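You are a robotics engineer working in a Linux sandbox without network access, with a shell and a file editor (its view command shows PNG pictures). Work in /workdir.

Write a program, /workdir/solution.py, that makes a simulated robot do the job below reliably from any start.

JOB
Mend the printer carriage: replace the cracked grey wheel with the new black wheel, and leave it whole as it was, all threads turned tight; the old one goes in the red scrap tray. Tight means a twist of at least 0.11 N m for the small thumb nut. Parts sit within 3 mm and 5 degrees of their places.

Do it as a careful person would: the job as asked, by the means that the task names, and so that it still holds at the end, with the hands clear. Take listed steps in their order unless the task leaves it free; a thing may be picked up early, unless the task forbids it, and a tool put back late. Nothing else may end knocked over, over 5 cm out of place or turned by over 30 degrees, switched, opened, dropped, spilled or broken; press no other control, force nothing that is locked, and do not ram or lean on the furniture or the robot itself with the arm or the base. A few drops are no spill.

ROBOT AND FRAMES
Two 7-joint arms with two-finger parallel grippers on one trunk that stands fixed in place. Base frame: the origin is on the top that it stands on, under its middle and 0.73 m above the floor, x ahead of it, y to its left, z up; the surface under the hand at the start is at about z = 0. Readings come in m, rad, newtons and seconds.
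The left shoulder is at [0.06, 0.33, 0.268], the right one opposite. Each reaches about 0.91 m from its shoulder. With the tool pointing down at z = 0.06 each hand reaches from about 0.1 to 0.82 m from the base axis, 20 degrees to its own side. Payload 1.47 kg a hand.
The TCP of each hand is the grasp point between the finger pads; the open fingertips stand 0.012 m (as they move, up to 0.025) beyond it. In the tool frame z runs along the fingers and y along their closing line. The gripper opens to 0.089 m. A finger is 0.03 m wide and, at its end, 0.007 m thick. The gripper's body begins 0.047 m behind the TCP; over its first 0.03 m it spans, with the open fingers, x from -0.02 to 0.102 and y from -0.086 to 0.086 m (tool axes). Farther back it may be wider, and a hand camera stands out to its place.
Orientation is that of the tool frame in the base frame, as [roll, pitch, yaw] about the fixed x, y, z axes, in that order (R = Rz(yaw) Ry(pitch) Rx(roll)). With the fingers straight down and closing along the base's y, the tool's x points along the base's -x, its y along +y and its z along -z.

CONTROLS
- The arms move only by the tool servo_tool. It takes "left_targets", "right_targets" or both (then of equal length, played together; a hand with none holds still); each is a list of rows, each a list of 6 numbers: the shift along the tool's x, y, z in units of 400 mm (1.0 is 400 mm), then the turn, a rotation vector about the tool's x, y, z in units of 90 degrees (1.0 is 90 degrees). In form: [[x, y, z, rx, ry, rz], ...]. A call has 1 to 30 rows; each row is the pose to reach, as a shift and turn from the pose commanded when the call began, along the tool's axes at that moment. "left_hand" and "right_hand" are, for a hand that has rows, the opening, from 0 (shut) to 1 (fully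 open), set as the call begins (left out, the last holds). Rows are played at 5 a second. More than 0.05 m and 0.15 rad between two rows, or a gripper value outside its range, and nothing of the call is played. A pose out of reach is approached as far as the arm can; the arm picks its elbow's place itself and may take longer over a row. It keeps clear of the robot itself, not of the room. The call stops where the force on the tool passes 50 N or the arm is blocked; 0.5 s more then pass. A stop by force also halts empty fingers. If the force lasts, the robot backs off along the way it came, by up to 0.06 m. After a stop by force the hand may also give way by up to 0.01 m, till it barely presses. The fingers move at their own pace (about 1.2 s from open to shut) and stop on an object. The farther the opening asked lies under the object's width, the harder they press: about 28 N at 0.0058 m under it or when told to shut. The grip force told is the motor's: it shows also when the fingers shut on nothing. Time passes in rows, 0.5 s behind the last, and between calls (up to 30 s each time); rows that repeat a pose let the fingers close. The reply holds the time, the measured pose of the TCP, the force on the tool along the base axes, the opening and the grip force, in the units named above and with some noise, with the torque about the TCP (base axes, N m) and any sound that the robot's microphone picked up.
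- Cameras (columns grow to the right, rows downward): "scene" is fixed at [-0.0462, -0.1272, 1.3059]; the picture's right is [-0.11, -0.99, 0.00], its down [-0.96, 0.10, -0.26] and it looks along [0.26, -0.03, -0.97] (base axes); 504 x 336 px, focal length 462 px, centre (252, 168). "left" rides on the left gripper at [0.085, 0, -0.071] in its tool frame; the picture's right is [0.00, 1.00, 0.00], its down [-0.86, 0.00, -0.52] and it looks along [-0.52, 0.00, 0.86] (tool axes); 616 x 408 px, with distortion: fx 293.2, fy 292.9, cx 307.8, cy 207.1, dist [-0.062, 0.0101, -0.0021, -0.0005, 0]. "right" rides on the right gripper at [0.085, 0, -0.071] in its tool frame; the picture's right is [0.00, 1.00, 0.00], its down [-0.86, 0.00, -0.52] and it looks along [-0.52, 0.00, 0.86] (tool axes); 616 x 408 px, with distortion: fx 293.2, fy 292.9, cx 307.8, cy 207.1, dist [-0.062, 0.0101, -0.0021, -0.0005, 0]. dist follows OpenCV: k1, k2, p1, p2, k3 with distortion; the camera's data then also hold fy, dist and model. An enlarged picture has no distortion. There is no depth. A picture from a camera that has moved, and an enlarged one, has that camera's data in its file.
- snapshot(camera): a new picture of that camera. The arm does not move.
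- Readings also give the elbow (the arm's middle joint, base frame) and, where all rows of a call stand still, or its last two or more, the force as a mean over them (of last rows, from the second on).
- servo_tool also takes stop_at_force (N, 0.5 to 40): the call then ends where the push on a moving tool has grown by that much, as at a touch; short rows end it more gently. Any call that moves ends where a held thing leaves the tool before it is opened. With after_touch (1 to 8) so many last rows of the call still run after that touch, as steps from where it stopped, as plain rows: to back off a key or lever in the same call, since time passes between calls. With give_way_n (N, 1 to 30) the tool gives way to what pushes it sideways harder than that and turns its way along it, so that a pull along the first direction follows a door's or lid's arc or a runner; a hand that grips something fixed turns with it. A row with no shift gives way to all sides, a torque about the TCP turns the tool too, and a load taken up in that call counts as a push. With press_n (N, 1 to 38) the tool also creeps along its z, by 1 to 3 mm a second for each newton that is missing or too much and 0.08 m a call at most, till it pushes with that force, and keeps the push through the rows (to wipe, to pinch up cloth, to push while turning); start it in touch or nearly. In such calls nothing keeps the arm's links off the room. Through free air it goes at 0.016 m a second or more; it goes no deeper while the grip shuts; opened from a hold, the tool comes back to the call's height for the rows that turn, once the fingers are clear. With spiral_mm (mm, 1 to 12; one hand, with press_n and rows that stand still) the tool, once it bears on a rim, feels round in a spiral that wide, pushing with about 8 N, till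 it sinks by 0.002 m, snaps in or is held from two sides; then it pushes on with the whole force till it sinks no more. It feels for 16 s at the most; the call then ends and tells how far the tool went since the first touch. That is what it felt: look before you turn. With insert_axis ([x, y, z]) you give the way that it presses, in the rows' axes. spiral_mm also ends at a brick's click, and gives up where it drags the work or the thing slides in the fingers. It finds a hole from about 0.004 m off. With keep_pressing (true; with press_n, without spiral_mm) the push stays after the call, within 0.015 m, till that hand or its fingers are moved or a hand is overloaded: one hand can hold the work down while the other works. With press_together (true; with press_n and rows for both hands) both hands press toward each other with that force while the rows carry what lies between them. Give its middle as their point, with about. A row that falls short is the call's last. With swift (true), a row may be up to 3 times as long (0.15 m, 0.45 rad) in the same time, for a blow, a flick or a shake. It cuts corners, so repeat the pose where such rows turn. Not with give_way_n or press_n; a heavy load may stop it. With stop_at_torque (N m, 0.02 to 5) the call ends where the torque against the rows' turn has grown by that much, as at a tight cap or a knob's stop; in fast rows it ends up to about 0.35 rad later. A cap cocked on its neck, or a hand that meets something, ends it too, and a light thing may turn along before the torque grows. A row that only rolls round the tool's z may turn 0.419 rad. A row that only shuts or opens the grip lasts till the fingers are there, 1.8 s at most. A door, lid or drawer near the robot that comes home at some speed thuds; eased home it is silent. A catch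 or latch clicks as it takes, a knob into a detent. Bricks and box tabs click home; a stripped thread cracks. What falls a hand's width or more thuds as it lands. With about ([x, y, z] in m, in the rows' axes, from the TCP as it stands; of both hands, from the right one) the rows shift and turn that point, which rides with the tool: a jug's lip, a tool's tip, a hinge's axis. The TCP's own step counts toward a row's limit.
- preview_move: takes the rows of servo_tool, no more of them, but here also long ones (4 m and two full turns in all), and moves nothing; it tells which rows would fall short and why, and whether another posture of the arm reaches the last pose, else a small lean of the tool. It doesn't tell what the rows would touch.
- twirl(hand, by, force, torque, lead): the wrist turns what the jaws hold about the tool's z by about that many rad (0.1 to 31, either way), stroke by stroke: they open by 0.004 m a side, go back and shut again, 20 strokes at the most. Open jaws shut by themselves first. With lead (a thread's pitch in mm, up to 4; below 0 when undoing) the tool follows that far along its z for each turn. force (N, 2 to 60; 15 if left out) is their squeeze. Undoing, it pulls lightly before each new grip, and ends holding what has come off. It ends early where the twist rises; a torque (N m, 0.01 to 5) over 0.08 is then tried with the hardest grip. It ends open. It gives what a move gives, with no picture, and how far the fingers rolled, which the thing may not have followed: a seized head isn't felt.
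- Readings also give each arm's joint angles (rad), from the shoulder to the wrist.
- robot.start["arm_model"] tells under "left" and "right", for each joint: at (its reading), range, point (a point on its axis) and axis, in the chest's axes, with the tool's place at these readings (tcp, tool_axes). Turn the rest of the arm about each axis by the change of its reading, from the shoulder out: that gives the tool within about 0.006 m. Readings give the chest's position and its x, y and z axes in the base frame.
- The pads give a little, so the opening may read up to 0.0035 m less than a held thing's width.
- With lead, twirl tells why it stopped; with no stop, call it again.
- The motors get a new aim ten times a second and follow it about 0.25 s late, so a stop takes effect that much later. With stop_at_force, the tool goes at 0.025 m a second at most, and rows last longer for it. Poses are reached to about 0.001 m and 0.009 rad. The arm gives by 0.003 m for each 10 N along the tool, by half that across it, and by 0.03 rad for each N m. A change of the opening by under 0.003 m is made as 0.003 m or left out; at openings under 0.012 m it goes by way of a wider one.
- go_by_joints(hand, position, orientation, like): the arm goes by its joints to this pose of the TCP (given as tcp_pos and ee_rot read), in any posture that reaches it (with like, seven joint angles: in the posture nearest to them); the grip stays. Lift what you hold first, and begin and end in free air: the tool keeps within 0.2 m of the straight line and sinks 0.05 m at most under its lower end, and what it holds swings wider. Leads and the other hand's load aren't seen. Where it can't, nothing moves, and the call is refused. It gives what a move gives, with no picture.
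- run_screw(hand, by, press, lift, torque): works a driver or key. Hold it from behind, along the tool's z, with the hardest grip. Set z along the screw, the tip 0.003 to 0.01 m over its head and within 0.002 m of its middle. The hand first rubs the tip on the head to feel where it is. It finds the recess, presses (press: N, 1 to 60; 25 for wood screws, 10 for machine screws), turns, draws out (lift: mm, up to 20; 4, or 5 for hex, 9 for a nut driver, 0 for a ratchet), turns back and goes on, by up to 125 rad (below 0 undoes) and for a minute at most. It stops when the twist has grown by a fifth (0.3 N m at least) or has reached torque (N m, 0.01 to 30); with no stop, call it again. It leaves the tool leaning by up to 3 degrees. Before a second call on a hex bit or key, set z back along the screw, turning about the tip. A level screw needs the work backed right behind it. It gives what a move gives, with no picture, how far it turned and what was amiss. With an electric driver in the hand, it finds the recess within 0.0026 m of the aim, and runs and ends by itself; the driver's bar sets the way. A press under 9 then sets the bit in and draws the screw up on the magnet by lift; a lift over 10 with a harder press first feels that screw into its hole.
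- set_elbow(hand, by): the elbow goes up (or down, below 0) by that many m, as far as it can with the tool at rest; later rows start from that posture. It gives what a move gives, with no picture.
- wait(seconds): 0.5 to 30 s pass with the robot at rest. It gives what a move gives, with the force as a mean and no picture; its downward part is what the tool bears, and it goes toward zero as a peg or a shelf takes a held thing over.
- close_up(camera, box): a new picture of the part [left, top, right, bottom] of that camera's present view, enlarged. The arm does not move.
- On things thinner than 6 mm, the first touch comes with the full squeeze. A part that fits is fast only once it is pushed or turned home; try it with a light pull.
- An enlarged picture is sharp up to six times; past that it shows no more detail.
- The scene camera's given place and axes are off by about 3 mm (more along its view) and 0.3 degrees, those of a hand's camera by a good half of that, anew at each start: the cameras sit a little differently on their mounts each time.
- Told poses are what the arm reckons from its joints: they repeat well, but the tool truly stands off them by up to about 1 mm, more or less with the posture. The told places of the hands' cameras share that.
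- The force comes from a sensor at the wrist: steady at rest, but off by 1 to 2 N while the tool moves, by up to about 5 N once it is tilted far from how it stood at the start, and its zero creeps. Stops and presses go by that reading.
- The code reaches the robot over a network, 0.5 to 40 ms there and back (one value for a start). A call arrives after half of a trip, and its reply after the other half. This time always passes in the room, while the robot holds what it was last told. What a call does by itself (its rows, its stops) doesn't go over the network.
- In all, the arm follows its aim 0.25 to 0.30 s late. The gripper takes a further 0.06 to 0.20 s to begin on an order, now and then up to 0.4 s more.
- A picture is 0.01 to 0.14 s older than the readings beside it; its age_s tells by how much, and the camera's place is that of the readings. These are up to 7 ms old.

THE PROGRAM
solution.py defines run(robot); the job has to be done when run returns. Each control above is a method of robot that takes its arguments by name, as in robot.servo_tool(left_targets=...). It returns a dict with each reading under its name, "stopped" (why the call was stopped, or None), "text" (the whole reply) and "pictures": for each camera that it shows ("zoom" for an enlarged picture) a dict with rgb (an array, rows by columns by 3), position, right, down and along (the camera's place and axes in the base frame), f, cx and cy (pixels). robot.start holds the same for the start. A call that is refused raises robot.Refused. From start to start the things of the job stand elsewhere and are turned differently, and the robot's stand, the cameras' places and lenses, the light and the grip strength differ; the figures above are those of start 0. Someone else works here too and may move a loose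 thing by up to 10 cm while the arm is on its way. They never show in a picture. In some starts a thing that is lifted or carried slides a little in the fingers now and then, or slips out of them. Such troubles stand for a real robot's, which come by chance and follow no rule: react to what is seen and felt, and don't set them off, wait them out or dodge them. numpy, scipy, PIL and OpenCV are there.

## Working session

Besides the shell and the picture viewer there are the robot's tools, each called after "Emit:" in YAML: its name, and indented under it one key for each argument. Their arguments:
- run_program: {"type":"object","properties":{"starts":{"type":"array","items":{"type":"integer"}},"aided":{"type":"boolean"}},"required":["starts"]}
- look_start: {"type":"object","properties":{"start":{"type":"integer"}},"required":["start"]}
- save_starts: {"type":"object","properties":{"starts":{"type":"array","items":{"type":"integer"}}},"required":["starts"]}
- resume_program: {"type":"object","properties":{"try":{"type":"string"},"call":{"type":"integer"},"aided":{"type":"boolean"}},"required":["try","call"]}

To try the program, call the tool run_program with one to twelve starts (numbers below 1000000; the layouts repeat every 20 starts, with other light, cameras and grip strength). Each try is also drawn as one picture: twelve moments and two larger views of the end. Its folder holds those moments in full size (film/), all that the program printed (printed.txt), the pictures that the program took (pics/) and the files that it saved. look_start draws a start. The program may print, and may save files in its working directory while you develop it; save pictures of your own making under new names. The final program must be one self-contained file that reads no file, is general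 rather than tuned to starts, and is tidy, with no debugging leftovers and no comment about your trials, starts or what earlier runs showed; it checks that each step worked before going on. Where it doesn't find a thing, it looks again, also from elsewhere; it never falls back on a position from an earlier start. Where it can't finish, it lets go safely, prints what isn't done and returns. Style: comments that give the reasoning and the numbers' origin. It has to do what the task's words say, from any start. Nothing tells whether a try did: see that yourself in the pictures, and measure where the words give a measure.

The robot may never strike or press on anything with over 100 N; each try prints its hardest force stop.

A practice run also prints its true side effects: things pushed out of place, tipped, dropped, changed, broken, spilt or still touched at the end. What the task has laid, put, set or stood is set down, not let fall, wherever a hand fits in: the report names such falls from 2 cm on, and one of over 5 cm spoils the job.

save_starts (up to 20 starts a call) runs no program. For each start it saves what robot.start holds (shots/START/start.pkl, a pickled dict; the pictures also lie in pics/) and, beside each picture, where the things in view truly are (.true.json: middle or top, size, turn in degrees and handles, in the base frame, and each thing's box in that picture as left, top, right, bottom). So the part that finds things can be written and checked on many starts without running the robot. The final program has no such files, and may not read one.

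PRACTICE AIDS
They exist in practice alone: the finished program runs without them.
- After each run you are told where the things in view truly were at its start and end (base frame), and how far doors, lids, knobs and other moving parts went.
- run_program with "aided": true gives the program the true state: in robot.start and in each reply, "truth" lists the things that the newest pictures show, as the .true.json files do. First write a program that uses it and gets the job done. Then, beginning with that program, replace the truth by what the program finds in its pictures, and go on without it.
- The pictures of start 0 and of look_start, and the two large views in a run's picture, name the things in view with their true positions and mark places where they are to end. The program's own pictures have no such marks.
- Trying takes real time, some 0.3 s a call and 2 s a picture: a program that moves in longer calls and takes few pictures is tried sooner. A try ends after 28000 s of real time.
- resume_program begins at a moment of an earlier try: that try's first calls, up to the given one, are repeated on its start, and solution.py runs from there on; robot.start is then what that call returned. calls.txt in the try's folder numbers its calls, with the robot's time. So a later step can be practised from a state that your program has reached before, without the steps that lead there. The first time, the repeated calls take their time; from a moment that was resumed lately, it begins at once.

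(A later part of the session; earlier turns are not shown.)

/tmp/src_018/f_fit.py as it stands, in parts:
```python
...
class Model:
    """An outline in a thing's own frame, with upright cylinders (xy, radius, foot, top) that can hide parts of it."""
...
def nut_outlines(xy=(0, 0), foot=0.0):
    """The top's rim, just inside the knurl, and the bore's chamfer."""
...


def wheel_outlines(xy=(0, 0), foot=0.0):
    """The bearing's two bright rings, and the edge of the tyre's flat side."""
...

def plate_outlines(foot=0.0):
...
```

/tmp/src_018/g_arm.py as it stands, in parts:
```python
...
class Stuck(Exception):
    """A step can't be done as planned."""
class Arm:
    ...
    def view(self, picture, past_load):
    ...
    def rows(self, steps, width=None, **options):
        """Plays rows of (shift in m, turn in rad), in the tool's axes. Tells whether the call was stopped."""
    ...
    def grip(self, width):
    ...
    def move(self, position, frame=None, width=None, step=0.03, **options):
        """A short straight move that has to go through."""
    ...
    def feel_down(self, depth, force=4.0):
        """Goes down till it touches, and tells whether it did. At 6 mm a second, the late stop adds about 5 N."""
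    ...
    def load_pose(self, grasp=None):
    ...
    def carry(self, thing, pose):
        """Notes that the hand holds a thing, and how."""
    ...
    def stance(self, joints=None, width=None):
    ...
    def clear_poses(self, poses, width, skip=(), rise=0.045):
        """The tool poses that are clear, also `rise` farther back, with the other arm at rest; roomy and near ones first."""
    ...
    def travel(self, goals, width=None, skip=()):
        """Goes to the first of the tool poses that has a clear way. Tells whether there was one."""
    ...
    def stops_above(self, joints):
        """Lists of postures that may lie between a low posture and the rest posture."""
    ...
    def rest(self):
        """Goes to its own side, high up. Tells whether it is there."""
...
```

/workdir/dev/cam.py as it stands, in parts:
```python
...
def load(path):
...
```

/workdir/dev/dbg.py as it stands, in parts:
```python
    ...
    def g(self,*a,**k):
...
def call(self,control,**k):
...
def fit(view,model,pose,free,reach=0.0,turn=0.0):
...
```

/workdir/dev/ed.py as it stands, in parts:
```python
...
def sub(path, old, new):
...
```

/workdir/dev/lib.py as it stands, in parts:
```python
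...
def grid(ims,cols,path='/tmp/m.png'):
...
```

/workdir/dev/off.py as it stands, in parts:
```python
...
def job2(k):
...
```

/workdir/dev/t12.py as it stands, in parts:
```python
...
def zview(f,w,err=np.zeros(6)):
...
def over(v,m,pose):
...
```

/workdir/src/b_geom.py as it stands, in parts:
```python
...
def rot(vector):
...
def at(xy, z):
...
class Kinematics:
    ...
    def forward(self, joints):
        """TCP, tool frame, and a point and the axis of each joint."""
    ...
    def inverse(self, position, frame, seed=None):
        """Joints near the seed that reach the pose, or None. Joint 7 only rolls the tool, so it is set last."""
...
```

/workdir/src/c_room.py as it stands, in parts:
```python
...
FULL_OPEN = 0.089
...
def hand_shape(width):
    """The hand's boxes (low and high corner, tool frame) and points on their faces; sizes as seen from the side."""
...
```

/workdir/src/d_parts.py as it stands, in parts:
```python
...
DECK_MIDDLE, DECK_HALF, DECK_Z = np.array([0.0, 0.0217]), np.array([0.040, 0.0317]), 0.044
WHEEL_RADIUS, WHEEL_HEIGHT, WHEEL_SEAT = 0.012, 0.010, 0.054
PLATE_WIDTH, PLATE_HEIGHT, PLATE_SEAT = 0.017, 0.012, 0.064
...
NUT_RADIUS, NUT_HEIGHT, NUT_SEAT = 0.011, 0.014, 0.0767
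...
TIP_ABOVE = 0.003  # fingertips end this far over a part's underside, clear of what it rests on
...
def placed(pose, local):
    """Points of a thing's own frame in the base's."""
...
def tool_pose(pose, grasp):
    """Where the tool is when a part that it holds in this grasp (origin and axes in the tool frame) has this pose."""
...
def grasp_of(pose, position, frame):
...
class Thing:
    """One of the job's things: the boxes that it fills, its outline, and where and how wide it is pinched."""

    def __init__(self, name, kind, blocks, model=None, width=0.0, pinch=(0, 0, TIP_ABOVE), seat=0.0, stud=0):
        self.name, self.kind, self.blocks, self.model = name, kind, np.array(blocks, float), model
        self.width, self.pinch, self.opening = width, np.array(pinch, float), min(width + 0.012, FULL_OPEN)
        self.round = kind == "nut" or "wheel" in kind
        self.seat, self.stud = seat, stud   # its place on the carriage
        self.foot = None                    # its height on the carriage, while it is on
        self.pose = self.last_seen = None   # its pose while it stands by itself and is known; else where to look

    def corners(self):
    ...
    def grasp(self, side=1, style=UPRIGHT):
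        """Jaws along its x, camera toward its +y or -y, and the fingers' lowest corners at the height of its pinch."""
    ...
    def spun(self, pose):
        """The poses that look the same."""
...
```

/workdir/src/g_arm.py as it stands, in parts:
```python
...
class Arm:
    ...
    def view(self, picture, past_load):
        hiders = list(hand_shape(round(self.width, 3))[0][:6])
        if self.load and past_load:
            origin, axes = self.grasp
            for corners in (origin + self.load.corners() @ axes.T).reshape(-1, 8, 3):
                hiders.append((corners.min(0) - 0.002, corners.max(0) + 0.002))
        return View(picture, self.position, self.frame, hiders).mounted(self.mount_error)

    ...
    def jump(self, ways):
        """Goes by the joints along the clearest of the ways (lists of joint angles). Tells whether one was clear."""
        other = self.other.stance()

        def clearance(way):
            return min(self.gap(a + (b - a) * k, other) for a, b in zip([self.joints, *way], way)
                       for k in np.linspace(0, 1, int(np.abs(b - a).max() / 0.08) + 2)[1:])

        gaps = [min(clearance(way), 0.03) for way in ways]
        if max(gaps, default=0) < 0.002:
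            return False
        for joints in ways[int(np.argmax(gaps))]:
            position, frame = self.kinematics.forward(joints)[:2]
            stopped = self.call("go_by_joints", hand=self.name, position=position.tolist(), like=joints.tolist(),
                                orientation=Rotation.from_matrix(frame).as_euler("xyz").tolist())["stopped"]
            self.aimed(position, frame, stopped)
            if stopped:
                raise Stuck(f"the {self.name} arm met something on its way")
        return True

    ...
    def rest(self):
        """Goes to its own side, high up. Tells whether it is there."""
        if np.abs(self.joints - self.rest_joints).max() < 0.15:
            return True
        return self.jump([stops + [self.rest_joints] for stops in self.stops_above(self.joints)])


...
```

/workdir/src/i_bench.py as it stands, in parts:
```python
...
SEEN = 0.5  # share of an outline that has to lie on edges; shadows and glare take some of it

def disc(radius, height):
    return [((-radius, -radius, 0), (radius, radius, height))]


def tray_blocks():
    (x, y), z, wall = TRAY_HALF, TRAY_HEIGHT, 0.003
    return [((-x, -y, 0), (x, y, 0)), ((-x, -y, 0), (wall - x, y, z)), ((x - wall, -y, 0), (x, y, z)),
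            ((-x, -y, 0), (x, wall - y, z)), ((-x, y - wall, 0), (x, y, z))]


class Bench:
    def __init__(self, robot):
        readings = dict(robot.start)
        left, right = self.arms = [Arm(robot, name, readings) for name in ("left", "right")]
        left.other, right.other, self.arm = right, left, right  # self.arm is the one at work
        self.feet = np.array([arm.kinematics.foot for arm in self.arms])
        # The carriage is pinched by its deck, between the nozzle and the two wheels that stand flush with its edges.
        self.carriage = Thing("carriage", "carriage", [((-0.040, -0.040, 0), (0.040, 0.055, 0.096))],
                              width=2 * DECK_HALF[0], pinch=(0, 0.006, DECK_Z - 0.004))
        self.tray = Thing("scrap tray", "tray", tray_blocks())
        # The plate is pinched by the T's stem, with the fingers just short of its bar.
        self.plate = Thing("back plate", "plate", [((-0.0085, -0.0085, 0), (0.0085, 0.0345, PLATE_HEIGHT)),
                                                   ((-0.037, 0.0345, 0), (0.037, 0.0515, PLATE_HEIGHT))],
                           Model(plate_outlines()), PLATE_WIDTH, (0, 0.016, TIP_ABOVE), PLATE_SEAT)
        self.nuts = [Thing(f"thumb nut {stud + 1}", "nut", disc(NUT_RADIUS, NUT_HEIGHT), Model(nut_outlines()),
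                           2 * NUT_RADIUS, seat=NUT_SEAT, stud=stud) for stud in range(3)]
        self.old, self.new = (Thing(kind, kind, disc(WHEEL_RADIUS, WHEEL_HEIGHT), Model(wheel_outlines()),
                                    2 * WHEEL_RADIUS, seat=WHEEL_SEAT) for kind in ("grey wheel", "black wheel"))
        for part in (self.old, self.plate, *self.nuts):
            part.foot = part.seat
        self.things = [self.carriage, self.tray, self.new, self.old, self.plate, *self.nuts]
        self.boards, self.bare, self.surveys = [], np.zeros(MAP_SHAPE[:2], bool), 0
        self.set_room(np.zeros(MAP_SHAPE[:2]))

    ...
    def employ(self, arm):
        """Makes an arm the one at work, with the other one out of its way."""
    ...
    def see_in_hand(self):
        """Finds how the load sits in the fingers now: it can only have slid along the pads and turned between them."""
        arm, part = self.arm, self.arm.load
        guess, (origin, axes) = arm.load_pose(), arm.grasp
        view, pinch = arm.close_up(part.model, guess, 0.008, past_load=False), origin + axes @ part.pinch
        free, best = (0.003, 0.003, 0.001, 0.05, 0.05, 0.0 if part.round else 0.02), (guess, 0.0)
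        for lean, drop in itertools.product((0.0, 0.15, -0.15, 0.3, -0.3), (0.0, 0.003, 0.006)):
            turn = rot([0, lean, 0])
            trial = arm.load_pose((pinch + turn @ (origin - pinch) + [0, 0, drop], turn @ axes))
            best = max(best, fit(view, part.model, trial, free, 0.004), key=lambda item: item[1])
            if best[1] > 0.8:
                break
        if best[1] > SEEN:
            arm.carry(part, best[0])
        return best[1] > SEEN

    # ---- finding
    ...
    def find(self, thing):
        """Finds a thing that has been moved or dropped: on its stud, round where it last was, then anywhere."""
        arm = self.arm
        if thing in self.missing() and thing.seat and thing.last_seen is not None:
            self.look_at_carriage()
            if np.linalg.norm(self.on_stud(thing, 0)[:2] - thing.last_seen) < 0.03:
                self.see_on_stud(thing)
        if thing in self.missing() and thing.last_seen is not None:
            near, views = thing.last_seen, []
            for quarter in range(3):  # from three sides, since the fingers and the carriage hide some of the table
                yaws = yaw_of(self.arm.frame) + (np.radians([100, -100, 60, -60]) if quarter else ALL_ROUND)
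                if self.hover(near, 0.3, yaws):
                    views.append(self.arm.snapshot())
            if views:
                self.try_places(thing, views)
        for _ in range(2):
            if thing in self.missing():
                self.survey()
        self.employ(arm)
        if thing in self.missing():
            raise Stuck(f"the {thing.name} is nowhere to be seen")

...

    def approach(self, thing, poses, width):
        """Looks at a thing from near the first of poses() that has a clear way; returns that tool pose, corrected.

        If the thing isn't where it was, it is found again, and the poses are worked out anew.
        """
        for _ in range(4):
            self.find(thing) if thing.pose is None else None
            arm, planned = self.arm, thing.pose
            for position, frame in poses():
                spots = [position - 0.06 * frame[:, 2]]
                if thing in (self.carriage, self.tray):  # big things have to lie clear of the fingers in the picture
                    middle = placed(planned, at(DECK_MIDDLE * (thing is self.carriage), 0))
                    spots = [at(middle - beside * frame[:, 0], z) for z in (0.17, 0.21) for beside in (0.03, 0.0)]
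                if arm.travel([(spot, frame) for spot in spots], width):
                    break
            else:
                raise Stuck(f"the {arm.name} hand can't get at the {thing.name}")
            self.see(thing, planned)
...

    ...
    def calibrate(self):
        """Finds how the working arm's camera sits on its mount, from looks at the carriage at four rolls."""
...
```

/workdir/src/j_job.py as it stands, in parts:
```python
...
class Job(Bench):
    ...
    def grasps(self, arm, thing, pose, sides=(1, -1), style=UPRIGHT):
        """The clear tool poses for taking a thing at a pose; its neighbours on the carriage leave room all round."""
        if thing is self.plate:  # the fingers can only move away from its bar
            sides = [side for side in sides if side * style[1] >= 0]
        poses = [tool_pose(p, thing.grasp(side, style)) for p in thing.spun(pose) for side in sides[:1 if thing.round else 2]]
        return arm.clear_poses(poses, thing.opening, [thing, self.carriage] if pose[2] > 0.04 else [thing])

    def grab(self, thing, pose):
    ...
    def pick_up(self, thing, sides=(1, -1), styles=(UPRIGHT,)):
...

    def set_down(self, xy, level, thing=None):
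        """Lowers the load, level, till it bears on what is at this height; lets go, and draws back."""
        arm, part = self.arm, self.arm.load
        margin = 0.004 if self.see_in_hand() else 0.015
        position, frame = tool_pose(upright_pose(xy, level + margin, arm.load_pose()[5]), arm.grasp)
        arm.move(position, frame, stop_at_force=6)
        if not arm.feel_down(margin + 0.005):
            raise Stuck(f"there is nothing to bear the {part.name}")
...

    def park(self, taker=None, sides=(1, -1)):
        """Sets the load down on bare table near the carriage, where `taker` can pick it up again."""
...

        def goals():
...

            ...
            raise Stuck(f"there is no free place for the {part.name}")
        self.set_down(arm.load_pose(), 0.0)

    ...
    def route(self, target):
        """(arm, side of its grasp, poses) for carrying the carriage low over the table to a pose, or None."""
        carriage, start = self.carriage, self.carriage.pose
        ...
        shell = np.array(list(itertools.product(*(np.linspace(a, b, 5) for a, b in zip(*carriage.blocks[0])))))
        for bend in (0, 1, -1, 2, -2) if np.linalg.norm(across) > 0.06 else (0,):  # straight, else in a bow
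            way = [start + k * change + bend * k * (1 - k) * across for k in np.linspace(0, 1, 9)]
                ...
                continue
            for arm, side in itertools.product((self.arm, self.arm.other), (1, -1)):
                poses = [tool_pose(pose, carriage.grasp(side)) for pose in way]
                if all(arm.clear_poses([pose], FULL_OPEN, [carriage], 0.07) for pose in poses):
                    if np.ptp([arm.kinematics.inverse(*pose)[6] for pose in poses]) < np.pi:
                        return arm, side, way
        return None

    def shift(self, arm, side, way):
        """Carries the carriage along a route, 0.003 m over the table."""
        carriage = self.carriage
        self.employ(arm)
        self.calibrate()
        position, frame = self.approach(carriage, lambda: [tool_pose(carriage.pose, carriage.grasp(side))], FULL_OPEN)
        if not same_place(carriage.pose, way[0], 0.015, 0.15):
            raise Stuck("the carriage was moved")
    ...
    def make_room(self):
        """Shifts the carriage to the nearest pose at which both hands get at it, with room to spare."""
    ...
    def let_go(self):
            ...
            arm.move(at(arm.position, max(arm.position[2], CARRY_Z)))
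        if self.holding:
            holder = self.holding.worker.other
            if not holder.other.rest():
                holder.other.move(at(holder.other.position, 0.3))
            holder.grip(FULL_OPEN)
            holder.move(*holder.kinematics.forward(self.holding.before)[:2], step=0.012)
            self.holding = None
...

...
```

```bash
cd /workdir; grep -n -B8 -A10 -m1 "refused" runs/020_start36/log.txt | cut -c1-330; tail -3 runs/020_start36/calls.txt | cut -c1-300; grep -n -i "refus" runs/020_start36/calls.txt | head -3 | cut -c1-400
```

```text
1287-625 1209 2938|  # tw r by=0.5 force=15 torque=0.165 lead=0.8 P 171.2,109.4,104.1 81 F -0.6,0.3,0.1 T -0.03 w 0.0327 fingers rolled: 0.506 strokes: 1 |J 0.93,0.14,0.40,2.28,-0.08,0.74,-0.04
1288-626 1210 2944|  # se r hand=0.36 n=4 P 171.8,108.3,104.6 110 F -0.4,0.3,0.1 T -0.03 w 0.0327  |J 0.88,0.14,0.45,2.28,-0.09,0.74,-0.53
1289-627 1224 2996|  # tw r by=0.5 force=15 torque=0.165 lead=0.8 P 171.5,108.2,104.5 98 F -0.6,0.2,0.1 T -0.05 w 0.0337 fingers rolled: 0.017 strokes: 2 stopped: the twist at the wrist rose to the torque asked for |J 0.89,0.14,0.43,2.28,-0.08,0.74,-0.33
1290-627 1224 2996|  > let_go 
1291-628 1224 2999|   # se r hand=0.382 n=1 P 171.5,108.2,104.5 98 F -0.5,0.3,0.1 T -0.05 w 0.0337  |J 0.89,0.14,0.43,2.28,-0.08,0.74,-0.33
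1292-629 1225 3002|   # se r n=1 P 171.2,108.0,123.8 98 F -0.3,0.1,0.1 T -0.04 w 0.0337  |J 0.89,0.10,0.44,2.26,-0.06,0.80,-0.35
1293-630 1226 3005|   # se r n=1 P 170.6,108.0,145.1 98 F -0.5,0.1,0.1 T -0.04 w 0.0337  |J 0.88,0.05,0.45,2.24,-0.03,0.86,-0.37
1294-630 1226 3005|   ~ jump right <10>
1295:631 1226 3010|    !! the robot refused a move: it found no way there; nothing moved
1296-631 1226 3010| > let_go 
1297-631 1226 3010|  ~ jump right <10>
1298-632 1226 3016|   !! the robot refused a move: it found no way there; nothing moved
1299-632 1226 3016| > let_go 
1300-632 1226 3016|  ~ jump right <10>
1301-633 1226 3021|   !! the robot refused a move: it found no way there; nothing moved
1302-633 1226 3021| > let_go 
1303-633 1226 3021|  ~ jump right <10>
1304-634 1226 3026|   !! the robot refused a move: it found no way there; nothing moved
1305-634 1226 3026| > let_go 
630 1225.9 s servo_tool
631 1236.1 s go_by_joints
632 1238.7 s go_by_joints
```

```bash
cd /workdir; cp -r src /tmp/src_020; cat dev/ed.py; cat > /tmp/e1.py <<'E'
exec(open('/workdir/dev/ed.py').read())
sub('g','''            stopped = self.call("go_by_joints", hand=self.name, position=position.tolist(), like=joints.tolist(),
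                                orientation=Rotation.from_matrix(frame).as_euler("xyz").tolist())["stopped"]
''','''            try:
                stopped = self.call("go_by_joints", hand=self.name, position=position.tolist(), like=joints.tolist(),
                                    orientation=Rotation.from_matrix(frame).as_euler("xyz").tolist())["stopped"]
            except Stuck:  # close to the other arm, the robot's own planner may find no way
                return False
''')
sub('g','''Tells whether one was clear."""
        other = self.other.stance()

        def clearance''','''Tells whether it got there."""
        other = self.other.stance()

        def clearance''')
sub('g','''        """Goes to its own side, high up. Tells whether it is there."""
        if np.abs(self.joints - self.rest_joints).max() < 0.15:
            return True
        return self.jump([stops + [self.rest_joints] for stops in self.stops_above(self.joints)])
''','''        """Goes to its own side, high up: by the joints, if need be after a first leg by rows. Tells whether it is there."""
        def jump():
            return self.jump([stops + [self.rest_joints] for stops in self.stops_above(self.joints)])

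        if np.abs(self.joints - self.rest_joints).max() < 0.15 or jump():
            return True
        here, frame = self.aim
        aside = [at(here + k * (self.kinematics.forward(self.rest_joints)[0] - here), z) for k in (0.6, 0.3, 0) for z in (0.29, 0.22)]
        return any(self.travel([(position, frame)]) and jump() for position in aside)
''')
sub('j','''        arm = self.arm
        if arm.load is self.carriage:
            arm.feel_down(0.008)''','''        arm, holder = self.arm, self.holding and self.holding.worker.other
        if holder:
            holder.grip(FULL_OPEN)
        if arm.load is self.carriage:
            arm.feel_down(0.008)''')
sub('j','''        if self.holding:
            holder = self.holding.worker.other
            if not holder.other.rest():
                holder.other.move(at(holder.other.position, 0.3))
            holder.grip(FULL_OPEN)
            holder.move(''','''        if holder:
            holder.other.rest()
            holder.move(''')
# carriage grasps with a lean
sub('j','''"""(arm, side of its grasp, poses) for''','''"""(arm, grasp, poses) for''')
sub('j','''            for arm, side in itertools.product((self.arm, self.arm.other), (1, -1)):
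                poses = [tool_pose(pose, carriage.grasp(side)) for pose in way]
                if all(arm.clear_poses([pose], FULL_OPEN, [carriage], 0.07) for pose in poses):
                    if np.ptp([arm.kinematics.inverse(*pose)[6] for pose in poses]) < np.pi:
                        return arm, side, way
        return None

    def shift(self, arm, side, way):
        """Carries the carriage along a route, 0.003 m over the table."""
        carriage = self.carriage
        self.employ(arm)
        self.calibrate()
        position, frame = self.approach(carriage, lambda: [tool_pose(carriage.pose, carriage.grasp(side))], FULL_OPEN)
''','''            for grasp, arm in itertools.product(grasps, (self.arm, self.arm.other)):
                poses = [tool_pose(pose, grasp) for pose in way]
                if all(arm.clear_poses([pose], FULL_OPEN, [carriage], 0.07) for pose in poses) and arm.clear_poses(
                        self.vantages(carriage, poses[0][1]), FULL_OPEN, rise=0.0):
                    if np.ptp([arm.kinematics.inverse(*pose)[6] for pose in poses]) < np.pi:
                        return arm, grasp, way
        return None

    def shift(self, arm, grasp, way):
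        """Carries the carriage along a route, 0.004 m over the table."""
        carriage = self.carriage
        self.employ(arm)
        position, frame = self.approach(carriage, lambda: [tool_pose(carriage.pose, grasp)], FULL_OPEN)
''')
sub('j','''        for bend in (0, 1, -1, 2, -2) if''','''        # Close to an arm's column, the wrist has to lean away: over the carriage's front, where nothing stands high.
        grasps = [carriage.grasp(1), carriage.grasp(-1), carriage.grasp(1, (0.35, 0.0))]
        for bend in (0, 1, -1, 2, -2) if''')
sub('i','''                spots = [position - 0.06 * frame[:, 2]]
                if thing in (self.carriage, self.tray):  # big things have to lie clear of the fingers in the picture
                    middle = placed(planned, at(DECK_MIDDLE * (thing is self.carriage), 0))
                    spots = [at(middle - beside * frame[:, 0], z) for z in (0.17, 0.21) for beside in (0.03, 0.0)]
                if arm.travel([(spot, frame) for spot in spots], width):
''','''                big = thing in (self.carriage, self.tray)
                if arm.travel(self.vantages(thing, frame) if big else [(position - 0.06 * frame[:, 2], frame)], width):
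''')
sub('i','''    def approach(self, thing, poses, width):''','''    def vantages(self, thing, frame):
        """Tool poses from which the carriage or the tray lies clear of the fingers in the picture."""
        middle = placed(thing.pose, at(DECK_MIDDLE * (thing is self.carriage), 0))
        return [(middle - frame @ [beside, 0, back], frame) for back in (0.17, 0.21) for beside in (0.03, 0.0)]

    def approach(self, thing, poses, width):''')
# in-hand look
sub('g','''        hiders = list(hand_shape(round(self.width, 3))[0][:6])
        if self.load and past_load:
''','''        hiders = list(hand_shape(round(self.width, 3))[0][:6])
        if not past_load:  # of the hand, only the fingers come between the camera and its load, and they are 0.012 m thick
            hiders = [((-0.016, y, -0.03), (0.016, y + 0.012, 0.025)) for y in (self.width / 2, -self.width / 2 - 0.012)]
        elif self.load:
''')
sub('i','''        free, best = (0.003, 0.003, 0.001, 0.05, 0.05, 0.0 if part.round else 0.02), (guess, 0.0)
        for lean, drop in itertools.product((0.0, 0.15, -0.15, 0.3, -0.3), (0.0, 0.003, 0.006)):
            turn = rot([0, lean, 0])
            trial = arm.load_pose((pinch + turn @ (origin - pinch) + [0, 0, drop], turn @ axes))
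            best = max(best, fit(view, part.model, trial, free, 0.004), key=lambda item: item[1])
            if best[1] > 0.8:
                break
        if best[1] > SEEN:
            arm.carry(part, best[0])
        return best[1] > SEEN
''','''        free, fits = (0.003, 0.003, 0.001, 0.05, 0.05, 0.0 if part.round else 0.02), []
        for drop, lean in itertools.product((0.0, 0.003, 0.006), (0.0, 0.07, -0.07, 0.15, -0.15, 0.3, -0.3)):
            turn = rot([0, lean, 0])
            trial = arm.load_pose((pinch + turn @ (origin - pinch) + [0, 0, drop], turn @ axes))
            pose, support = fit(view, part.model, trial, free, 0.004)
            fits.append((support - 15 * np.linalg.norm((pose - guess)[:3]), support, pose))  # in doubt, it has stayed put
            if support > 0.8:
                break
        _, support, pose = max(fits, key=lambda item: item[0])
        if support > SEEN:
            arm.carry(part, pose)
        return support > SEEN
''')
sub('j','arm.feel_down(margin + 0.005)','arm.feel_down(margin + 0.012)')
sub('j','''        poses = [tool_pose(p, thing.grasp(side, style)) for p in thing.spun(pose) for side in sides[:1 if thing.round else 2]]
        return arm.clear_poses(poses, thing.opening, [thing, self.carriage] if pose[2] > 0.04 else [thing])
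''','''        skip = [thing, self.carriage] if pose[2] > 0.04 else [thing]
        # The plate's better side comes first: with its bar toward the camera, all three holes are in view.
        return [tool for side in sides[:1 if thing.round else 2] for tool in arm.clear_poses(
            [tool_pose(p, thing.grasp(side, style)) for p in thing.spun(pose)], thing.opening, skip)]
''')
E
python /tmp/e1.py; cat > dev/t13.py <<'E'
exec(open('/workdir/dev/t12.py').read().split("if __name__")[0])
def inhand(f,g,err):
    v=zview(f,0.017,err); w=0.0168; v.hiders=[((-0.016, y, -0.03), (0.016, y + 0.012, 0.025)) for y in (w / 2, -w / 2 - 0.012)]
    m=Model(plate_outlines()); origin,axes=grasp_of(g,v.position,v.frame); pinch=origin+axes@[0,0.016,0.003]
    A=SimpleNamespace(frame=v.frame,position=v.position); fits=[]
    for drop, lean in itertools.product((0.0, 0.003, 0.006), (0.0, 0.07, -0.07, 0.15, -0.15, 0.3, -0.3)):
        turn=rot([0,lean,0]); trial=Arm.load_pose(A,(pinch + turn @ (origin - pinch) + [0, 0, drop], turn @ axes))
        p,s=fit(v,m,trial,(0.003,0.003,0.001,0.05,0.05,0.02),0.004); fits.append((s-15*np.linalg.norm((p-g)[:3]),s,p))
    for x in sorted(fits,key=lambda x:-x[0])[:4]: print(round(x[0],2),round(x[1],2),((x[2]-g)*1000).round(1))
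    print()
    return over(v,m,max(fits,key=lambda x:x[0])[2])
ims=[inhand('runs/020_start24/pics/345_zoom.png',np.array([0.2112,-0.019,0.0352,0.0027,-0.0007,0.5218]),err),
inhand('runs/020_start24/pics/353_zoom.png',np.array([0.2113,-0.0192,0.0353,-0.0031,-0.0014,0.5211]),err),
inhand('runs/020_start24/pics/476_zoom.png',np.array([0.285,-0.2663,0.1005,0,0,np.radians(27.9)]),err),
inhand('runs/020_start34/pics/334_zoom.png',np.array([0.2646,0.0245,0.0348,0.0021,-0.0021,-0.7897]),np.zeros(6))]
grid(ims,2,'/tmp/a.png')
E
python dev/t13.py
cat > dev/t14.py <<'E'
exec(open('/workdir/dev/off.py').read())
for k in (30,24,34,36):
    j=job2(k); t=time.time()
    j.shift=lambda a,g,w:print(k,a.name,g[1].round(2)[:,2],g[1][0].round(2),w[0][[0,1,5]],w[-1][[0,1,5]], 'back', (lambda r:r and r[0].name)((setattr(j.carriage,'pose',w[-1]),j.route(w[0]))[1]))
    try: j.make_room()
    except Stuck as e: print(k,e)
    print(time.time()-t)
E
python dev/t14.py
```

```text
import os
os.chdir('/workdir')
def sub(path, old, new):
    path='src/'+[f for f in os.listdir('src') if f.startswith(path)][0] if len(path)==1 else path
    s=open(path).read(); assert s.count(old)==1,(path,old,s.count(old)); open(path,'w').write(s.replace(old,new))
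0.79 0.81 [  1.1  -0.4   1.  -49.  -35.2   3.8]
0.6 0.61 [  0.6   0.7  -0.1 -22.2 -34.8   7.5]
0.49 0.53 [ -0.2   1.7  -1.9 -28.6 -23.9  -4. ]
0.42 0.48 [   2.    -2.2    2.4 -104.3  -51.4    8.4]

0.55 0.56 [-0.3 -0.1  0.4  3.7 -9.7 -4.5]
0.39 0.42 [-1.4  2.  -0.6 86.3 37.2 -1.2]
0.32 0.41 [-2.   3.6 -4.3 32.1 19.6 -1.1]
0.3 0.35 [ -1.5   2.4   1.4 -59.9 -38.3   1.2]

0.14 0.26 [  3.1  -1.6  -7.5 259.7 157.4  -9.8]
0.13 0.2 [ 1.1 -4.  -1.  61.5 36.7  1.7]
0.12 0.2 [   1.6   -4.6   -0.6 -129.6  -79.4   -1.1]
0.12 0.18 [ 1.1 -4.   0.1  0.8  2.1  2.8]

0.89 0.9 [-0.2 -0.5 -0.2  0.5  2.8  0.5]
0.88 0.89 [-0.2 -0.5 -0.2  2.9  2.6 -0.4]
0.88 0.89 [-0.2 -0.5 -0.3  3.8  1.9 -0.7]
0.69 0.71 [-0.7 -1.5 -1.1 -1.3 14.8 -4.6]

30 left [ 0.34  0.   -0.94] [0.   0.94 0.34] [ 0.203 -0.241  3.303] [ 0.303 -0.291  3.303] back left
8.432445049285889
24 left [ 0.  0. -1.] [0. 1. 0.] [ 0.249 -0.303  5.989] [ 0.249 -0.253  5.989] back left
4.0099310874938965
34 right [ 0.  0. -1.] [0. 1. 0.] [ 0.125 -0.118  4.708] [ 0.175 -0.118  4.708] back right
6.3623716831207275
36 right [ 0.  0. -1.] [0. 1. 0.] [0.208 0.157 3.911] [0.258 0.157 3.911] back right
5.098325252532959
```

View /tmp/a.png

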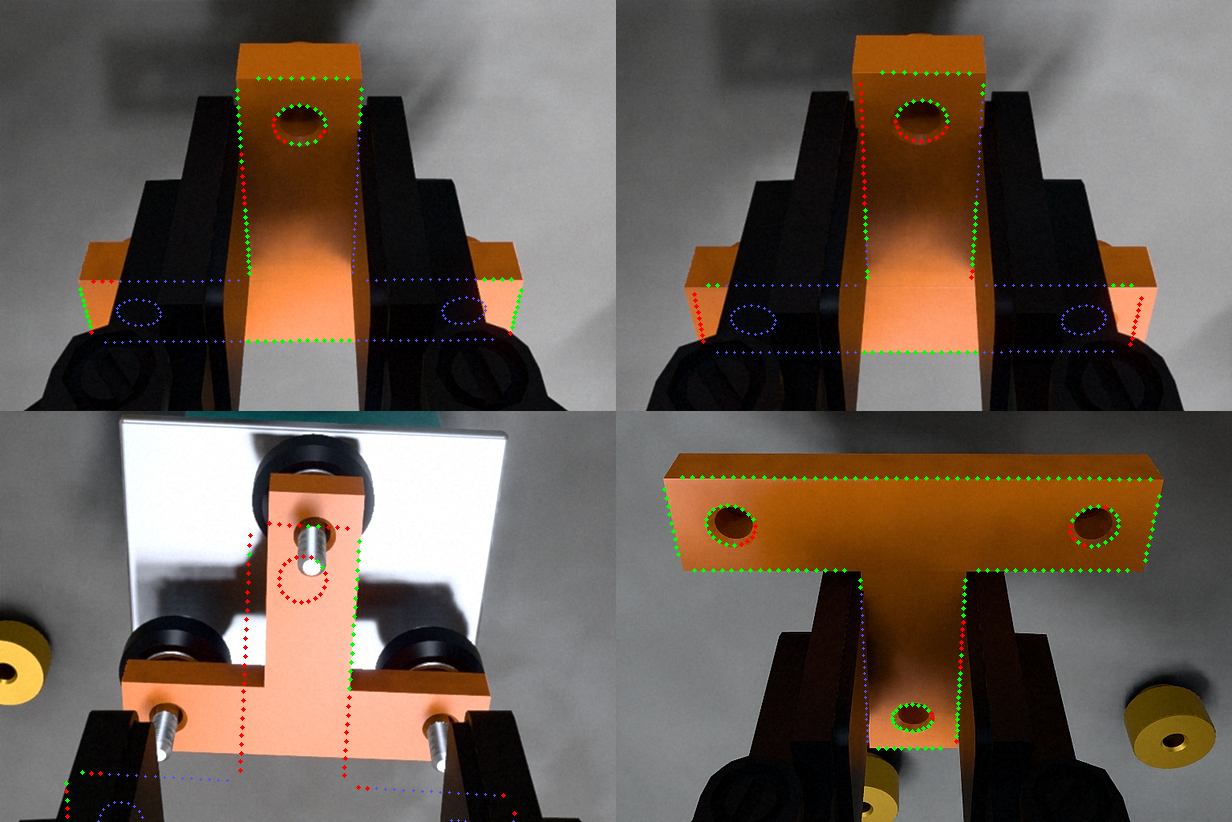

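```bash
cd /workdir; python - <<'E'
exec(open('/workdir/dev/ed.py').read())
sub('i','itertools.product((0.0, 0.003, 0.006), (0.0, 0.07','itertools.product((0.0, 0.003, 0.006, -0.003), (0.0, 0.07')
E
sed -n 1,125p src/e_survey.py; grep -E '"name"' -A0 shots/0/pics/000_scene.true.json | head -0; python -c "
import json
for t in json.load(open('/workdir/shots/0/pics/000_scene.true.json'))['things']:
    if any(w in t['name'] for w in ('nut','plate','wheel')): print({k:v for k,v in t.items() if k!='box'})" | cut -c1-220 | head -8
```

```text
# ----------------------------------------------------------------------------
# Overview: top views of the table, likely places of things, and a height map
# ----------------------------------------------------------------------------

FINE = 5  # top views have five cells to one of the height map


@functools.lru_cache(1)
def top_grid():
    x, y = (MAP_LOW[i] + (np.arange(MAP_SHAPE[i] * FINE) + 0.5) * MAP_CELL / FINE for i in (0, 1))
    return np.stack(np.meshgrid(x, y, indexing="ij"), -1)


@functools.lru_cache(16)
def own_hand(view):
    """The pixels that the camera's own gripper covers."""
    mask = np.zeros((view.height, view.width), np.uint8)
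    for low, high in view.hiders:
        corners = np.array(list(itertools.product(*zip(low - 0.002, high + 0.002))))
        corners[:, 2] = np.maximum(corners[:, 2], -0.05)  # what lies farther back is out of the picture
        pixels = view.project(view.position + corners @ view.frame.T)
        cv2.fillConvexPoly(mask, cv2.convexHull(pixels[pixels[:, 0] > -5e3].astype(np.int32)), 1)
    return mask > 0


@functools.lru_cache(16)
def balanced(view):
    """The picture divided by the grey table's colour, which takes out exposure and colour cast."""
    x, y = np.meshgrid(np.arange(0.08, 0.45, 0.005), np.arange(-0.45, 0.45, 0.005))
    pixels = view.project(np.stack([x, y, 0 * x], -1))
    columns, rows = pixels[view.inside(pixels)].astype(int).T
    colours = view.rgb[rows, columns][~own_hand(view)[rows, columns]] if len(rows) > 200 else view.rgb.reshape(-1, 3)
    colours = colours[colours.min(1) > 0.65 * colours.max(1)]
    return view.rgb.astype(np.float32) / np.maximum(np.median(colours, axis=0), 10).astype(np.float32)


class Board:
    """A leaflet that leans back on its stand, from points on its printed side."""

    def __init__(self, points):
        middle = points.mean(0)
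        normal = np.linalg.svd(points - middle, full_matrices=False)[2][2]
        self.normal = normal * np.sign(normal[2])
        self.offset = self.normal @ middle
        self.along = np.cross(UP, self.normal) / np.hypot(*self.normal[:2])
        # The sheet reaches up to 0.03 m beyond its print on each side, and 0.27 m up.
        self.first, self.last = np.percentile(points @ self.along, [0.3, 99.7]) + [-0.03, 0.03]
        # It is 0.42 m wide; if less was seen, the rest lies outward, beyond the pictures.
        missing = max(0.0, 0.45 - (self.last - self.first))
        if self.first + self.last > 0:
            self.last += missing
        else:
            self.first -= missing

    def height(self, xy):
        """Its height over places on the table, 0 beside it."""
        z, along = (self.offset - xy @ self.normal[:2]) / self.normal[2], xy @ self.along[:2]
        return np.where((along > self.first) & (along < self.last) & (z < 0.35), np.clip(z + 0.015, 0, 0.28), 0.0)

    def hides(self, eye, points):
        before, behind = eye @ self.normal - self.offset, points @ self.normal - self.offset
        crossing = eye + (points - eye) * (before / np.where(before == behind, 1, before - behind))[..., None]
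        height = self.height(crossing[..., :2])
        return (height > 0) & (crossing[..., 2] < eye[2]) & ((before * behind < 0) | (self.height(points[..., :2]) > 0))


def top_views(views, boards, z, likeness):
    """For each view, likeness(colours) laid out on the level z, and a weight that favours steep views."""
    grid = top_grid()
    points = np.dstack([grid, np.full(grid.shape[:2], z)])
    for view in views:
        pixels = view.project(points).astype(np.float32)
        values = cv2.remap(likeness(balanced(view)).astype(np.float32), pixels, None, cv2.INTER_LINEAR)
        hidden = cv2.remap(own_hand(view).astype(np.uint8), pixels, None, cv2.INTER_NEAREST)
        for board in boards:
            hidden |= board.hides(view.origin, points)
        steep = (view.origin[2] - z) / np.linalg.norm(points - view.origin, axis=-1)
        yield values, (view.inside(pixels, 2) & (hidden == 0) & (steep > 0.5)) * steep ** 4


def fused(views, boards, z, likeness):
    """The weighted mean of the top views. What few of them show, and at a slant, counts for less."""
    total, weights = 0.0, 0.03 * len(views)
    for values, weight in top_views(views, boards, z, likeness):
        total, weights = total + values * weight, weights + weight
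    return (total / weights).astype(np.float32)


def warmth(rgb):
    """How far a colour is from grey toward red or yellow, and its hue between red (0) and yellow (1)."""
    red, green, blue = np.moveaxis(rgb, -1, 0)
    return (red - blue) / (red + blue + 0.2), (green - blue) / np.maximum(red - blue, 1e-3)


def is_orange_or_brass(rgb):
    strength, hue = warmth(rgb)
    return ramp(strength, 0.06, 0.2) * ramp(hue, 0.12, 0.25)


def is_brass(rgb):
    strength, hue = warmth(rgb)
    return ramp(strength, 0.04, 0.14) * ramp(hue, 0.45, 0.6)


def is_red(rgb):
    strength, hue = warmth(rgb)
    return ramp(strength, 0.1, 0.25) * ramp(hue, 0.25, 0.12)


def contrast(rgb):
    """Brightness against the surroundings, which shadows and glare on the table leave alone."""
    grey = rgb.mean(-1)
    around = cv2.medianBlur(np.clip(grey * 80, 1, 255).astype(np.uint8), 61) / 80
    return grey / around


def is_colourless(rgb):
    smooth = cv2.GaussianBlur(rgb, (0, 0), 1.0)
    return ramp(np.ptp(smooth, axis=-1) / (smooth.mean(-1) + 0.4), 0.35, 0.22)


def is_dark(rgb):
    return ramp(contrast(rgb), 0.9, 0.6) * is_colourless(rgb)

{'name': 'black wheel', 'centre': [0.097, 0.053, 0.005], 'size': [0.024, 0.024, 0.01], 'yaw': -124.0, 'tilt': 0, 'foot_top_z': [0.0, 0.01]}
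{'name': 'black wheel', 'centre': [0.3, -0.044, 0.059], 'size': [0.024, 0.024, 0.01], 'yaw': -32.0, 'tilt': 0, 'foot_top_z': [0.054, 0.064]}
{'name': 'black wheel', 'centre': [0.347, -0.073, 0.059], 'size': [0.024, 0.024, 0.01], 'yaw': -32.0, 'tilt': 0, 'foot_top_z': [0.054, 0.064]}
{'name': 'back plate', 'centre': [0.312, -0.077, 0.07], 'size': [0.074, 0.06, 0.012], 'yaw': -32.0, 'tilt': 0, 'foot_top_z': [0.064, 0.076]}
{'name': 'small thumb nut', 'centre': [0.3, -0.095, 0.084], 'size': [0.022, 0.022, 0.014], 'yaw': -32.0, 'tilt': 0, 'foot_top_z': [0.077, 0.091]}
{'name': 'small thumb nut', 'centre': [0.3, -0.044, 0.084], 'size': [0.022, 0.022, 0.014], 'yaw': -32.0, 'tilt': 0, 'foot_top_z': [0.077, 0.091]}
{'name': 'small thumb nut', 'centre': [0.347, -0.073, 0.084], 'size': [0.022, 0.022, 0.014], 'yaw': -32.0, 'tilt': 0, 'foot_top_z': [0.077, 0.091]}
{'name': 'cracked grey wheel', 'centre': [0.3, -0.095, 0.059], 'size': [0.024, 0.024, 0.01], 'yaw': -32.0, 'tilt': 0, 'foot_top_z': [0.054, 0.064]}
```

```bash
cd /workdir; sed -n 125,215p src/e_survey.py; sed -n 190,196p runs/020_start34/calls.txt; grep -E "^(19[0-9]|23[0-4]) " runs/020_start34/log.txt | grep -E " @ " | cut -c1-220 | head -4
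```

```text
def is_marked(rgb):
    return ramp(np.abs(np.log(contrast(rgb) + 0.01)), 0.1, 0.3) * is_colourless(rgb)


def in_plate(local):
    x, y = np.abs(local[..., 0]), local[..., 1]
    return ((x < 0.009) & (y > -0.009) & (y < 0.052)) | ((x < 0.037) & (y > 0.034) & (y < 0.052))


def from_studs(local):
    return np.linalg.norm(local[..., None, :] - STUDS, axis=-1).min(-1)


def in_plate_with_nuts(local):
    return in_plate(local) | (from_studs(local) < NUT_RADIUS)


def in_tyres(local):
    return (from_studs(local) > 0.008) & (from_studs(local) < WHEEL_RADIUS)


def in_ring(inner, outer):
    return lambda local: np.abs(np.linalg.norm(local, axis=-1) - (inner + outer) / 2) <= (outer - inner) / 2


def in_tray(local):
    return (np.abs(local) < TRAY_HALF).all(-1)


# kind: (level that it shows at, its colour, its shape, the yaws to try in degrees)
LOOKS = {"carriage": (0.081, is_orange_or_brass, in_plate_with_nuts, range(0, 360, 8)),
         "open carriage": (0.061, is_dark, in_tyres, range(0, 360, 8)),
         "plate": (0.009, is_orange_or_brass, in_plate, range(0, 360, 8)),
         "nut": (0.009, is_brass, in_ring(0, NUT_RADIUS), [0]),
         "black wheel": (0.007, is_dark, in_ring(0.008, WHEEL_RADIUS), [0]),
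         "grey wheel": (0.007, is_marked, in_ring(0, WHEEL_RADIUS), [0]),
         "tray": (0.018, is_red, in_tray, range(0, 180, 6))}


def likely_places(kind, views, boards):
    """Scores and poses where the kind's colour fills its shape and not the border round it, best first."""
    z, likeness, shape, yaws = LOOKS[kind]
    picture = fused(views, boards, z, likeness)
    ticks = np.arange(-40, 41) * MAP_CELL / FINE
    offsets = np.stack(np.meshgrid(ticks, ticks, indexing="ij"), -1)
    scores = []
    for yaw in np.radians(yaws):
        inside = shape(offsets @ rot_z(yaw)[:2, :2])
        away = ndimage.distance_transform_edt(~ndimage.binary_fill_holes(inside))
        border = (away > 1.5) & (away < 7)
        scores.append(cv2.filter2D(picture, -1, (inside / inside.sum() - border / border.sum()).astype(np.float32)))
    best, turn = np.max(scores, axis=0), np.argmax(scores, axis=0)
    if "wheel" in kind:  # any dark spot would pass for a wheel, but a loose wheel has bare table round it
        border = in_ring(0.02, 0.028)(offsets)
        best *= np.abs(cv2.filter2D(fused(views, boards, 0.0, is_table), -1, border / border.sum())) ** 0.5
    peaks = np.argwhere((best == ndimage.maximum_filter(best, 15)) & (best > 0.12))
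    grid = top_grid()
    found = [(best[i, j], upright_pose(grid[i, j], 0.0, np.radians(yaws[turn[i, j]]))) for i, j in peaks]
    return sorted(found, key=lambda item: -item[0])


def is_table(rgb):
    """Smooth, without colour, and neither as white as paper nor as dark as the mast."""
    grey = cv2.GaussianBlur(rgb.mean(-1), (0, 0), 1.2)
    smooth = cv2.GaussianBlur(rgb, (0, 0), 1.2)
    slope = np.hypot(*np.gradient(np.log(grey + 0.1)))
    plain = (slope < 0.035) & (np.ptp(smooth, axis=-1) < 0.06 + 0.12 * grey) & (grey > 0.3) & (grey < 1.5)
    return ndimage.binary_opening(plain, iterations=2)


def stereo_points(first, second):
    """Corners followed from one picture into the next and back, as points in space."""
    greys = [cv2.equalizeHist(cv2.cvtColor(v.rgb, cv2.COLOR_RGB2GRAY)) for v in (first, second)]
    plain = cv2.cvtColor(first.rgb, cv2.COLOR_RGB2GRAY)
    corners = cv2.goodFeaturesToTrack(plain, 1500, 0.01, 4, mask=(~own_hand(first)).astype(np.uint8))
    if corners is None:
        return np.zeros((0, 3))
    rays, points = first.rays(corners), []
    for level in (0.02, 0.12, 0.2):  # the tracker needs a first guess, so try low, middle and high ones
        reach = (level - first.origin[2]) / np.minimum(rays[:, 2], -0.2)
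        guess = second.project(first.origin + rays * reach[:, None]).astype(np.float32).reshape(-1, 1, 2)
        options = dict(winSize=(13, 13), maxLevel=1, flags=cv2.OPTFLOW_USE_INITIAL_FLOW)
        there, found, _ = cv2.calcOpticalFlowPyrLK(greys[0], greys[1], corners, guess, **options)
        patches = [np.array([cv2.getRectSubPix(grey, (9, 9), tuple(map(float, p)), patchType=cv2.CV_32F).ravel()
                             for p in np.clip(pixels[:, 0], 0, [first.width - 1, first.height - 1])])
                   for grey, pixels in zip(greys, (corners, there))]
        a, b = (p - p.mean(1, keepdims=True) for p in patches)
        alike = (a * b).sum(1) / np.sqrt((a * a).sum(1) * (b * b).sum(1) + 1e-6)
        others, base = second.rays(there), second.origin - first.origin
190 325.2 s servo_tool
191 327.0 s servo_tool
192 328.1 s servo_tool
193 329.1 s servo_tool
194 330.4 s servo_tool
195 331.9 s servo_tool
196 331.9 s close_up
196 332 1011|      @ clos r he 187,-116,44/-76 wh 331,-233,5/70 wh 211,-81,59/-76 wh 224,-135,59/-76 pl 197,-113,70/-76 nu 280,-58,7/-24 nu 211,-81,84/-1 nu 224,-135,84/-23 GW 176,-118,59/-76 tr 369,-141,4/-97 tr 369,-14
198 333 1012|      @ clos r he 187,-116,44/-76 wh 331,-233,5/70 wh 211,-81,59/-76 wh 224,-135,59/-76 pl 197,-113,70/-76 nu 280,-58,7/-24 nu 211,-81,84/-1 nu 224,-135,84/-23 GW 176,-118,59/-76 tr 369,-141,4/-97 tr 369,-14
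```

```bash
cd /workdir; ls runs/020_start34/ck* | tr '\n' ' '; cat > /tmp/e2.py <<'E'
exec(open('/workdir/dev/ed.py').read())
sub('d','''    def __init__(self, name, kind, blocks, model=None, width=0.0, pinch=(0, 0, TIP_ABOVE), seat=0.0, stud=0):
        self.name, self.kind, self.blocks, self.model = name, kind, np.array(blocks, float), model
        self.width, self.pinch, self.opening = width, np.array(pinch, float), min(width + 0.012, FULL_OPEN)
        self.round = kind == "nut" or "wheel" in kind
        self.seat, self.stud = seat, stud   # its place on the carriage
        self.foot = None                    # its height on the carriage, while it is on
        self.pose = self.last_seen = None   # its pose while it stands by itself and is known; else where to look
''','''    def __init__(self, name, kind, shapes, width=0.0, pinch=(0, 0, TIP_ABOVE), seat=0.0, stud=0):
        self.name, self.kind, self.shapes = name, kind, shapes
        self.width, self.pinch, self.opening = width, np.array(pinch, float), min(width + 0.012, FULL_OPEN)
        self.seat, self.stud = seat, stud   # its place on the carriage
        self.foot = None                    # its height on the carriage, while it is on
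        self.pose = self.last_seen = None   # its pose while it stands by itself and is known; else where to look
        self.lay("upright")

    def lay(self, lying):
        """Takes on the boxes and the outline that it has when it lies that way. On its side, its top faces -y."""
        blocks, self.model = self.shapes[lying]
        self.lying, self.blocks = lying, np.array(blocks, float)
        self.round = (self.kind == "nut" or "wheel" in self.kind) and lying != "on its side"
''')
sub('i','''def disc(radius, height):
    return [((-radius, -radius, 0), (radius, radius, height))]
''','''def disc_shapes(radius, height, outlines):
    """A nut or a wheel, upright and on its side."""
    return {"upright": ([((-radius, -radius, 0), (radius, radius, height))], Model(outlines)),
            "on its side": ([((-radius, -height / 2, 0), (radius, height / 2, 2 * radius))], Model(outlines))}
''')
sub('i','''Thing("carriage", "carriage", [((-0.040, -0.040, 0), (0.040, 0.055, 0.096))],
                              width=2 * DECK_HALF[0], pinch=(0, 0.006, DECK_Z - 0.004))
        self.tray = Thing("scrap tray", "tray", tray_blocks())
''','''Thing("carriage", "carriage", {"upright": ([((-0.040, -0.040, 0), (0.040, 0.055, 0.096))], None)},
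                              2 * DECK_HALF[0], (0, 0.006, DECK_Z - 0.004))
        self.tray = Thing("scrap tray", "tray", {"upright": (tray_blocks(), None)})
''')
sub('i','''        self.plate = Thing("back plate", "plate", [((-0.0085, -0.0085, 0), (0.0085, 0.0345, PLATE_HEIGHT)),
                                                   ((-0.037, 0.0345, 0), (0.037, 0.0515, PLATE_HEIGHT))],
                           Model(plate_outlines()), PLATE_WIDTH, (0, 0.016, TIP_ABOVE), PLATE_SEAT)
        self.nuts = [Thing(f"thumb nut {stud + 1}", "nut", disc(NUT_RADIUS, NUT_HEIGHT), Model(nut_outlines()),
                           2 * NUT_RADIUS, seat=NUT_SEAT, stud=stud) for stud in range(3)]
        self.old, self.new = (Thing(kind, kind, disc(WHEEL_RADIUS, WHEEL_HEIGHT), Model(wheel_outlines()),
                                    2 * WHEEL_RADIUS, seat=WHEEL_SEAT) for kind in ("grey wheel", "black wheel"))
''','''        self.plate = Thing("back plate", "plate", plate_shapes(), PLATE_WIDTH, (0, 0.016, TIP_ABOVE), PLATE_SEAT)
        self.nuts = [Thing(f"thumb nut {stud + 1}", "nut", nut_shapes(), 2 * NUT_RADIUS, seat=NUT_SEAT, stud=stud)
                     for stud in range(3)]
        self.old, self.new = (Thing(kind, kind, disc_shapes(WHEEL_RADIUS, WHEEL_HEIGHT, wheel_outlines()),
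                                    2 * WHEEL_RADIUS, seat=WHEEL_SEAT) for kind in ("grey wheel", "black wheel"))
''')
sub('i','''def tray_blocks():''','''def nut_shapes():
    shapes = disc_shapes(NUT_RADIUS, NUT_HEIGHT, nut_outlines())
    return {**shapes, "upside down": (shapes["upright"][0], Model(nut_outlines()))}


def plate_shapes():
    blocks = [((-0.0085, -0.0085, 0), (0.0085, 0.0345, PLATE_HEIGHT)), ((-0.037, 0.0345, 0), (0.037, 0.0515, PLATE_HEIGHT))]
    return {"upright": (blocks, Model(plate_outlines())), "upside down": (blocks, Model(plate_outlines()))}


def tray_blocks():''')
sub('j','''    def set_down(self, xy, level, thing=None):
        """Lowers the load, level, till it bears on what is at this height; lets go, and draws back."""
        arm, part = self.arm, self.arm.load
        margin = 0.004 if self.see_in_hand() else 0.015
''','''    def turn_over(self, part):
        """Turns a part that lies wrong about the jaws' closing line, till it topples the rest of the way by itself.

        Near the table the hand can lean from 35 degrees toward its camera to 65 away, and higher up to 80.
        """
        if part is self.plate:  # it goes over its bar's edge, 25 degrees past standing, held 0.045 m up
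            take, side, leave, height = (np.radians(-35), 0.01), 1, (np.radians(80), 0.0), 0.04
        else:                   # 75 degrees bring a disc from its top onto its side, and from there onto its foot
            take, side, leave, height = (np.radians(-10), -0.009), -1, (np.radians(65), -0.009), 0.0
        arms = [arm for arm in (self.arm, self.arm.other) if self.grasps(arm, part, part.pose, (-1,), take)]
        if not arms:
            raise Stuck(f"no hand gets at the {part.name} to turn it over")
        self.employ(arms[0])
        self.pick_up(part, (-1,), (take,))
        part.lay("on its side" if part.round else "upright")
        origin, axes = part.grasp(side, leave)
        self.arm.grasp = origin - height * axes[:, 2], axes
        self.park(look=False)

    def set_down(self, xy, level, look=True):
        """Lowers the load, level, till it bears on what is at this height; lets go, and draws back."""
        arm, part = self.arm, self.arm.load
        margin = 0.004 if look and self.see_in_hand() else 0.015
''')
sub('j','def park(self, taker=None, sides=(1, -1)):','def park(self, taker=None, sides=(1, -1), look=True):')
sub('j','self.set_down(arm.load_pose(), 0.0)','self.set_down(arm.load_pose(), 0.0, look)')
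sub('j','''        if thing is self.plate:  # the fingers can only move away from its bar
            sides = [side for side in sides if side * style[1] >= 0]
''','''        if thing is self.plate and not style[0]:  # upright fingers can only move away from its bar
            sides = [side for side in sides if side * style[1] >= 0]
''')
E
python /tmp/e2.py; grep -n "STYLES\b" src/*.py | cut -c1-200
```

```text
runs/020_start34/ck0.pkl runs/020_start34/ck152.pkl runs/020_start34/ck193.pkl runs/020_start34/ck233.pkl runs/020_start34/ck274.pkl runs/020_start34/ck297.pkl runs/020_start34/ck301.pkl runs/020_start34/ck327.pkl runs/020_start34/ck358.pkl runs/020_start34/ck389.pkl runs/020_start34/ck477.pkl runs/020_start34/ck48.pkl runs/020_start34/ck525.pkl runs/020_start34/ck574.pkl runs/020_start34/ck649.pkl runs/020_start34/ck692.pkl src/d_parts.py:26:STYLES = [(0.0, 0.01), (0.0, -0.01), UPRIGHT] + [(t, -0.013 * np.sign(t)) for t in np.radians([15, -15, 25, -25, 35, -35])]
src/j_job.py:70:            for style, helper in itertools.product(STYLES, (arm, arm.other)):
src/j_job.py:73:                    self.pick_up(thing, styles=(style, *STYLES))
```

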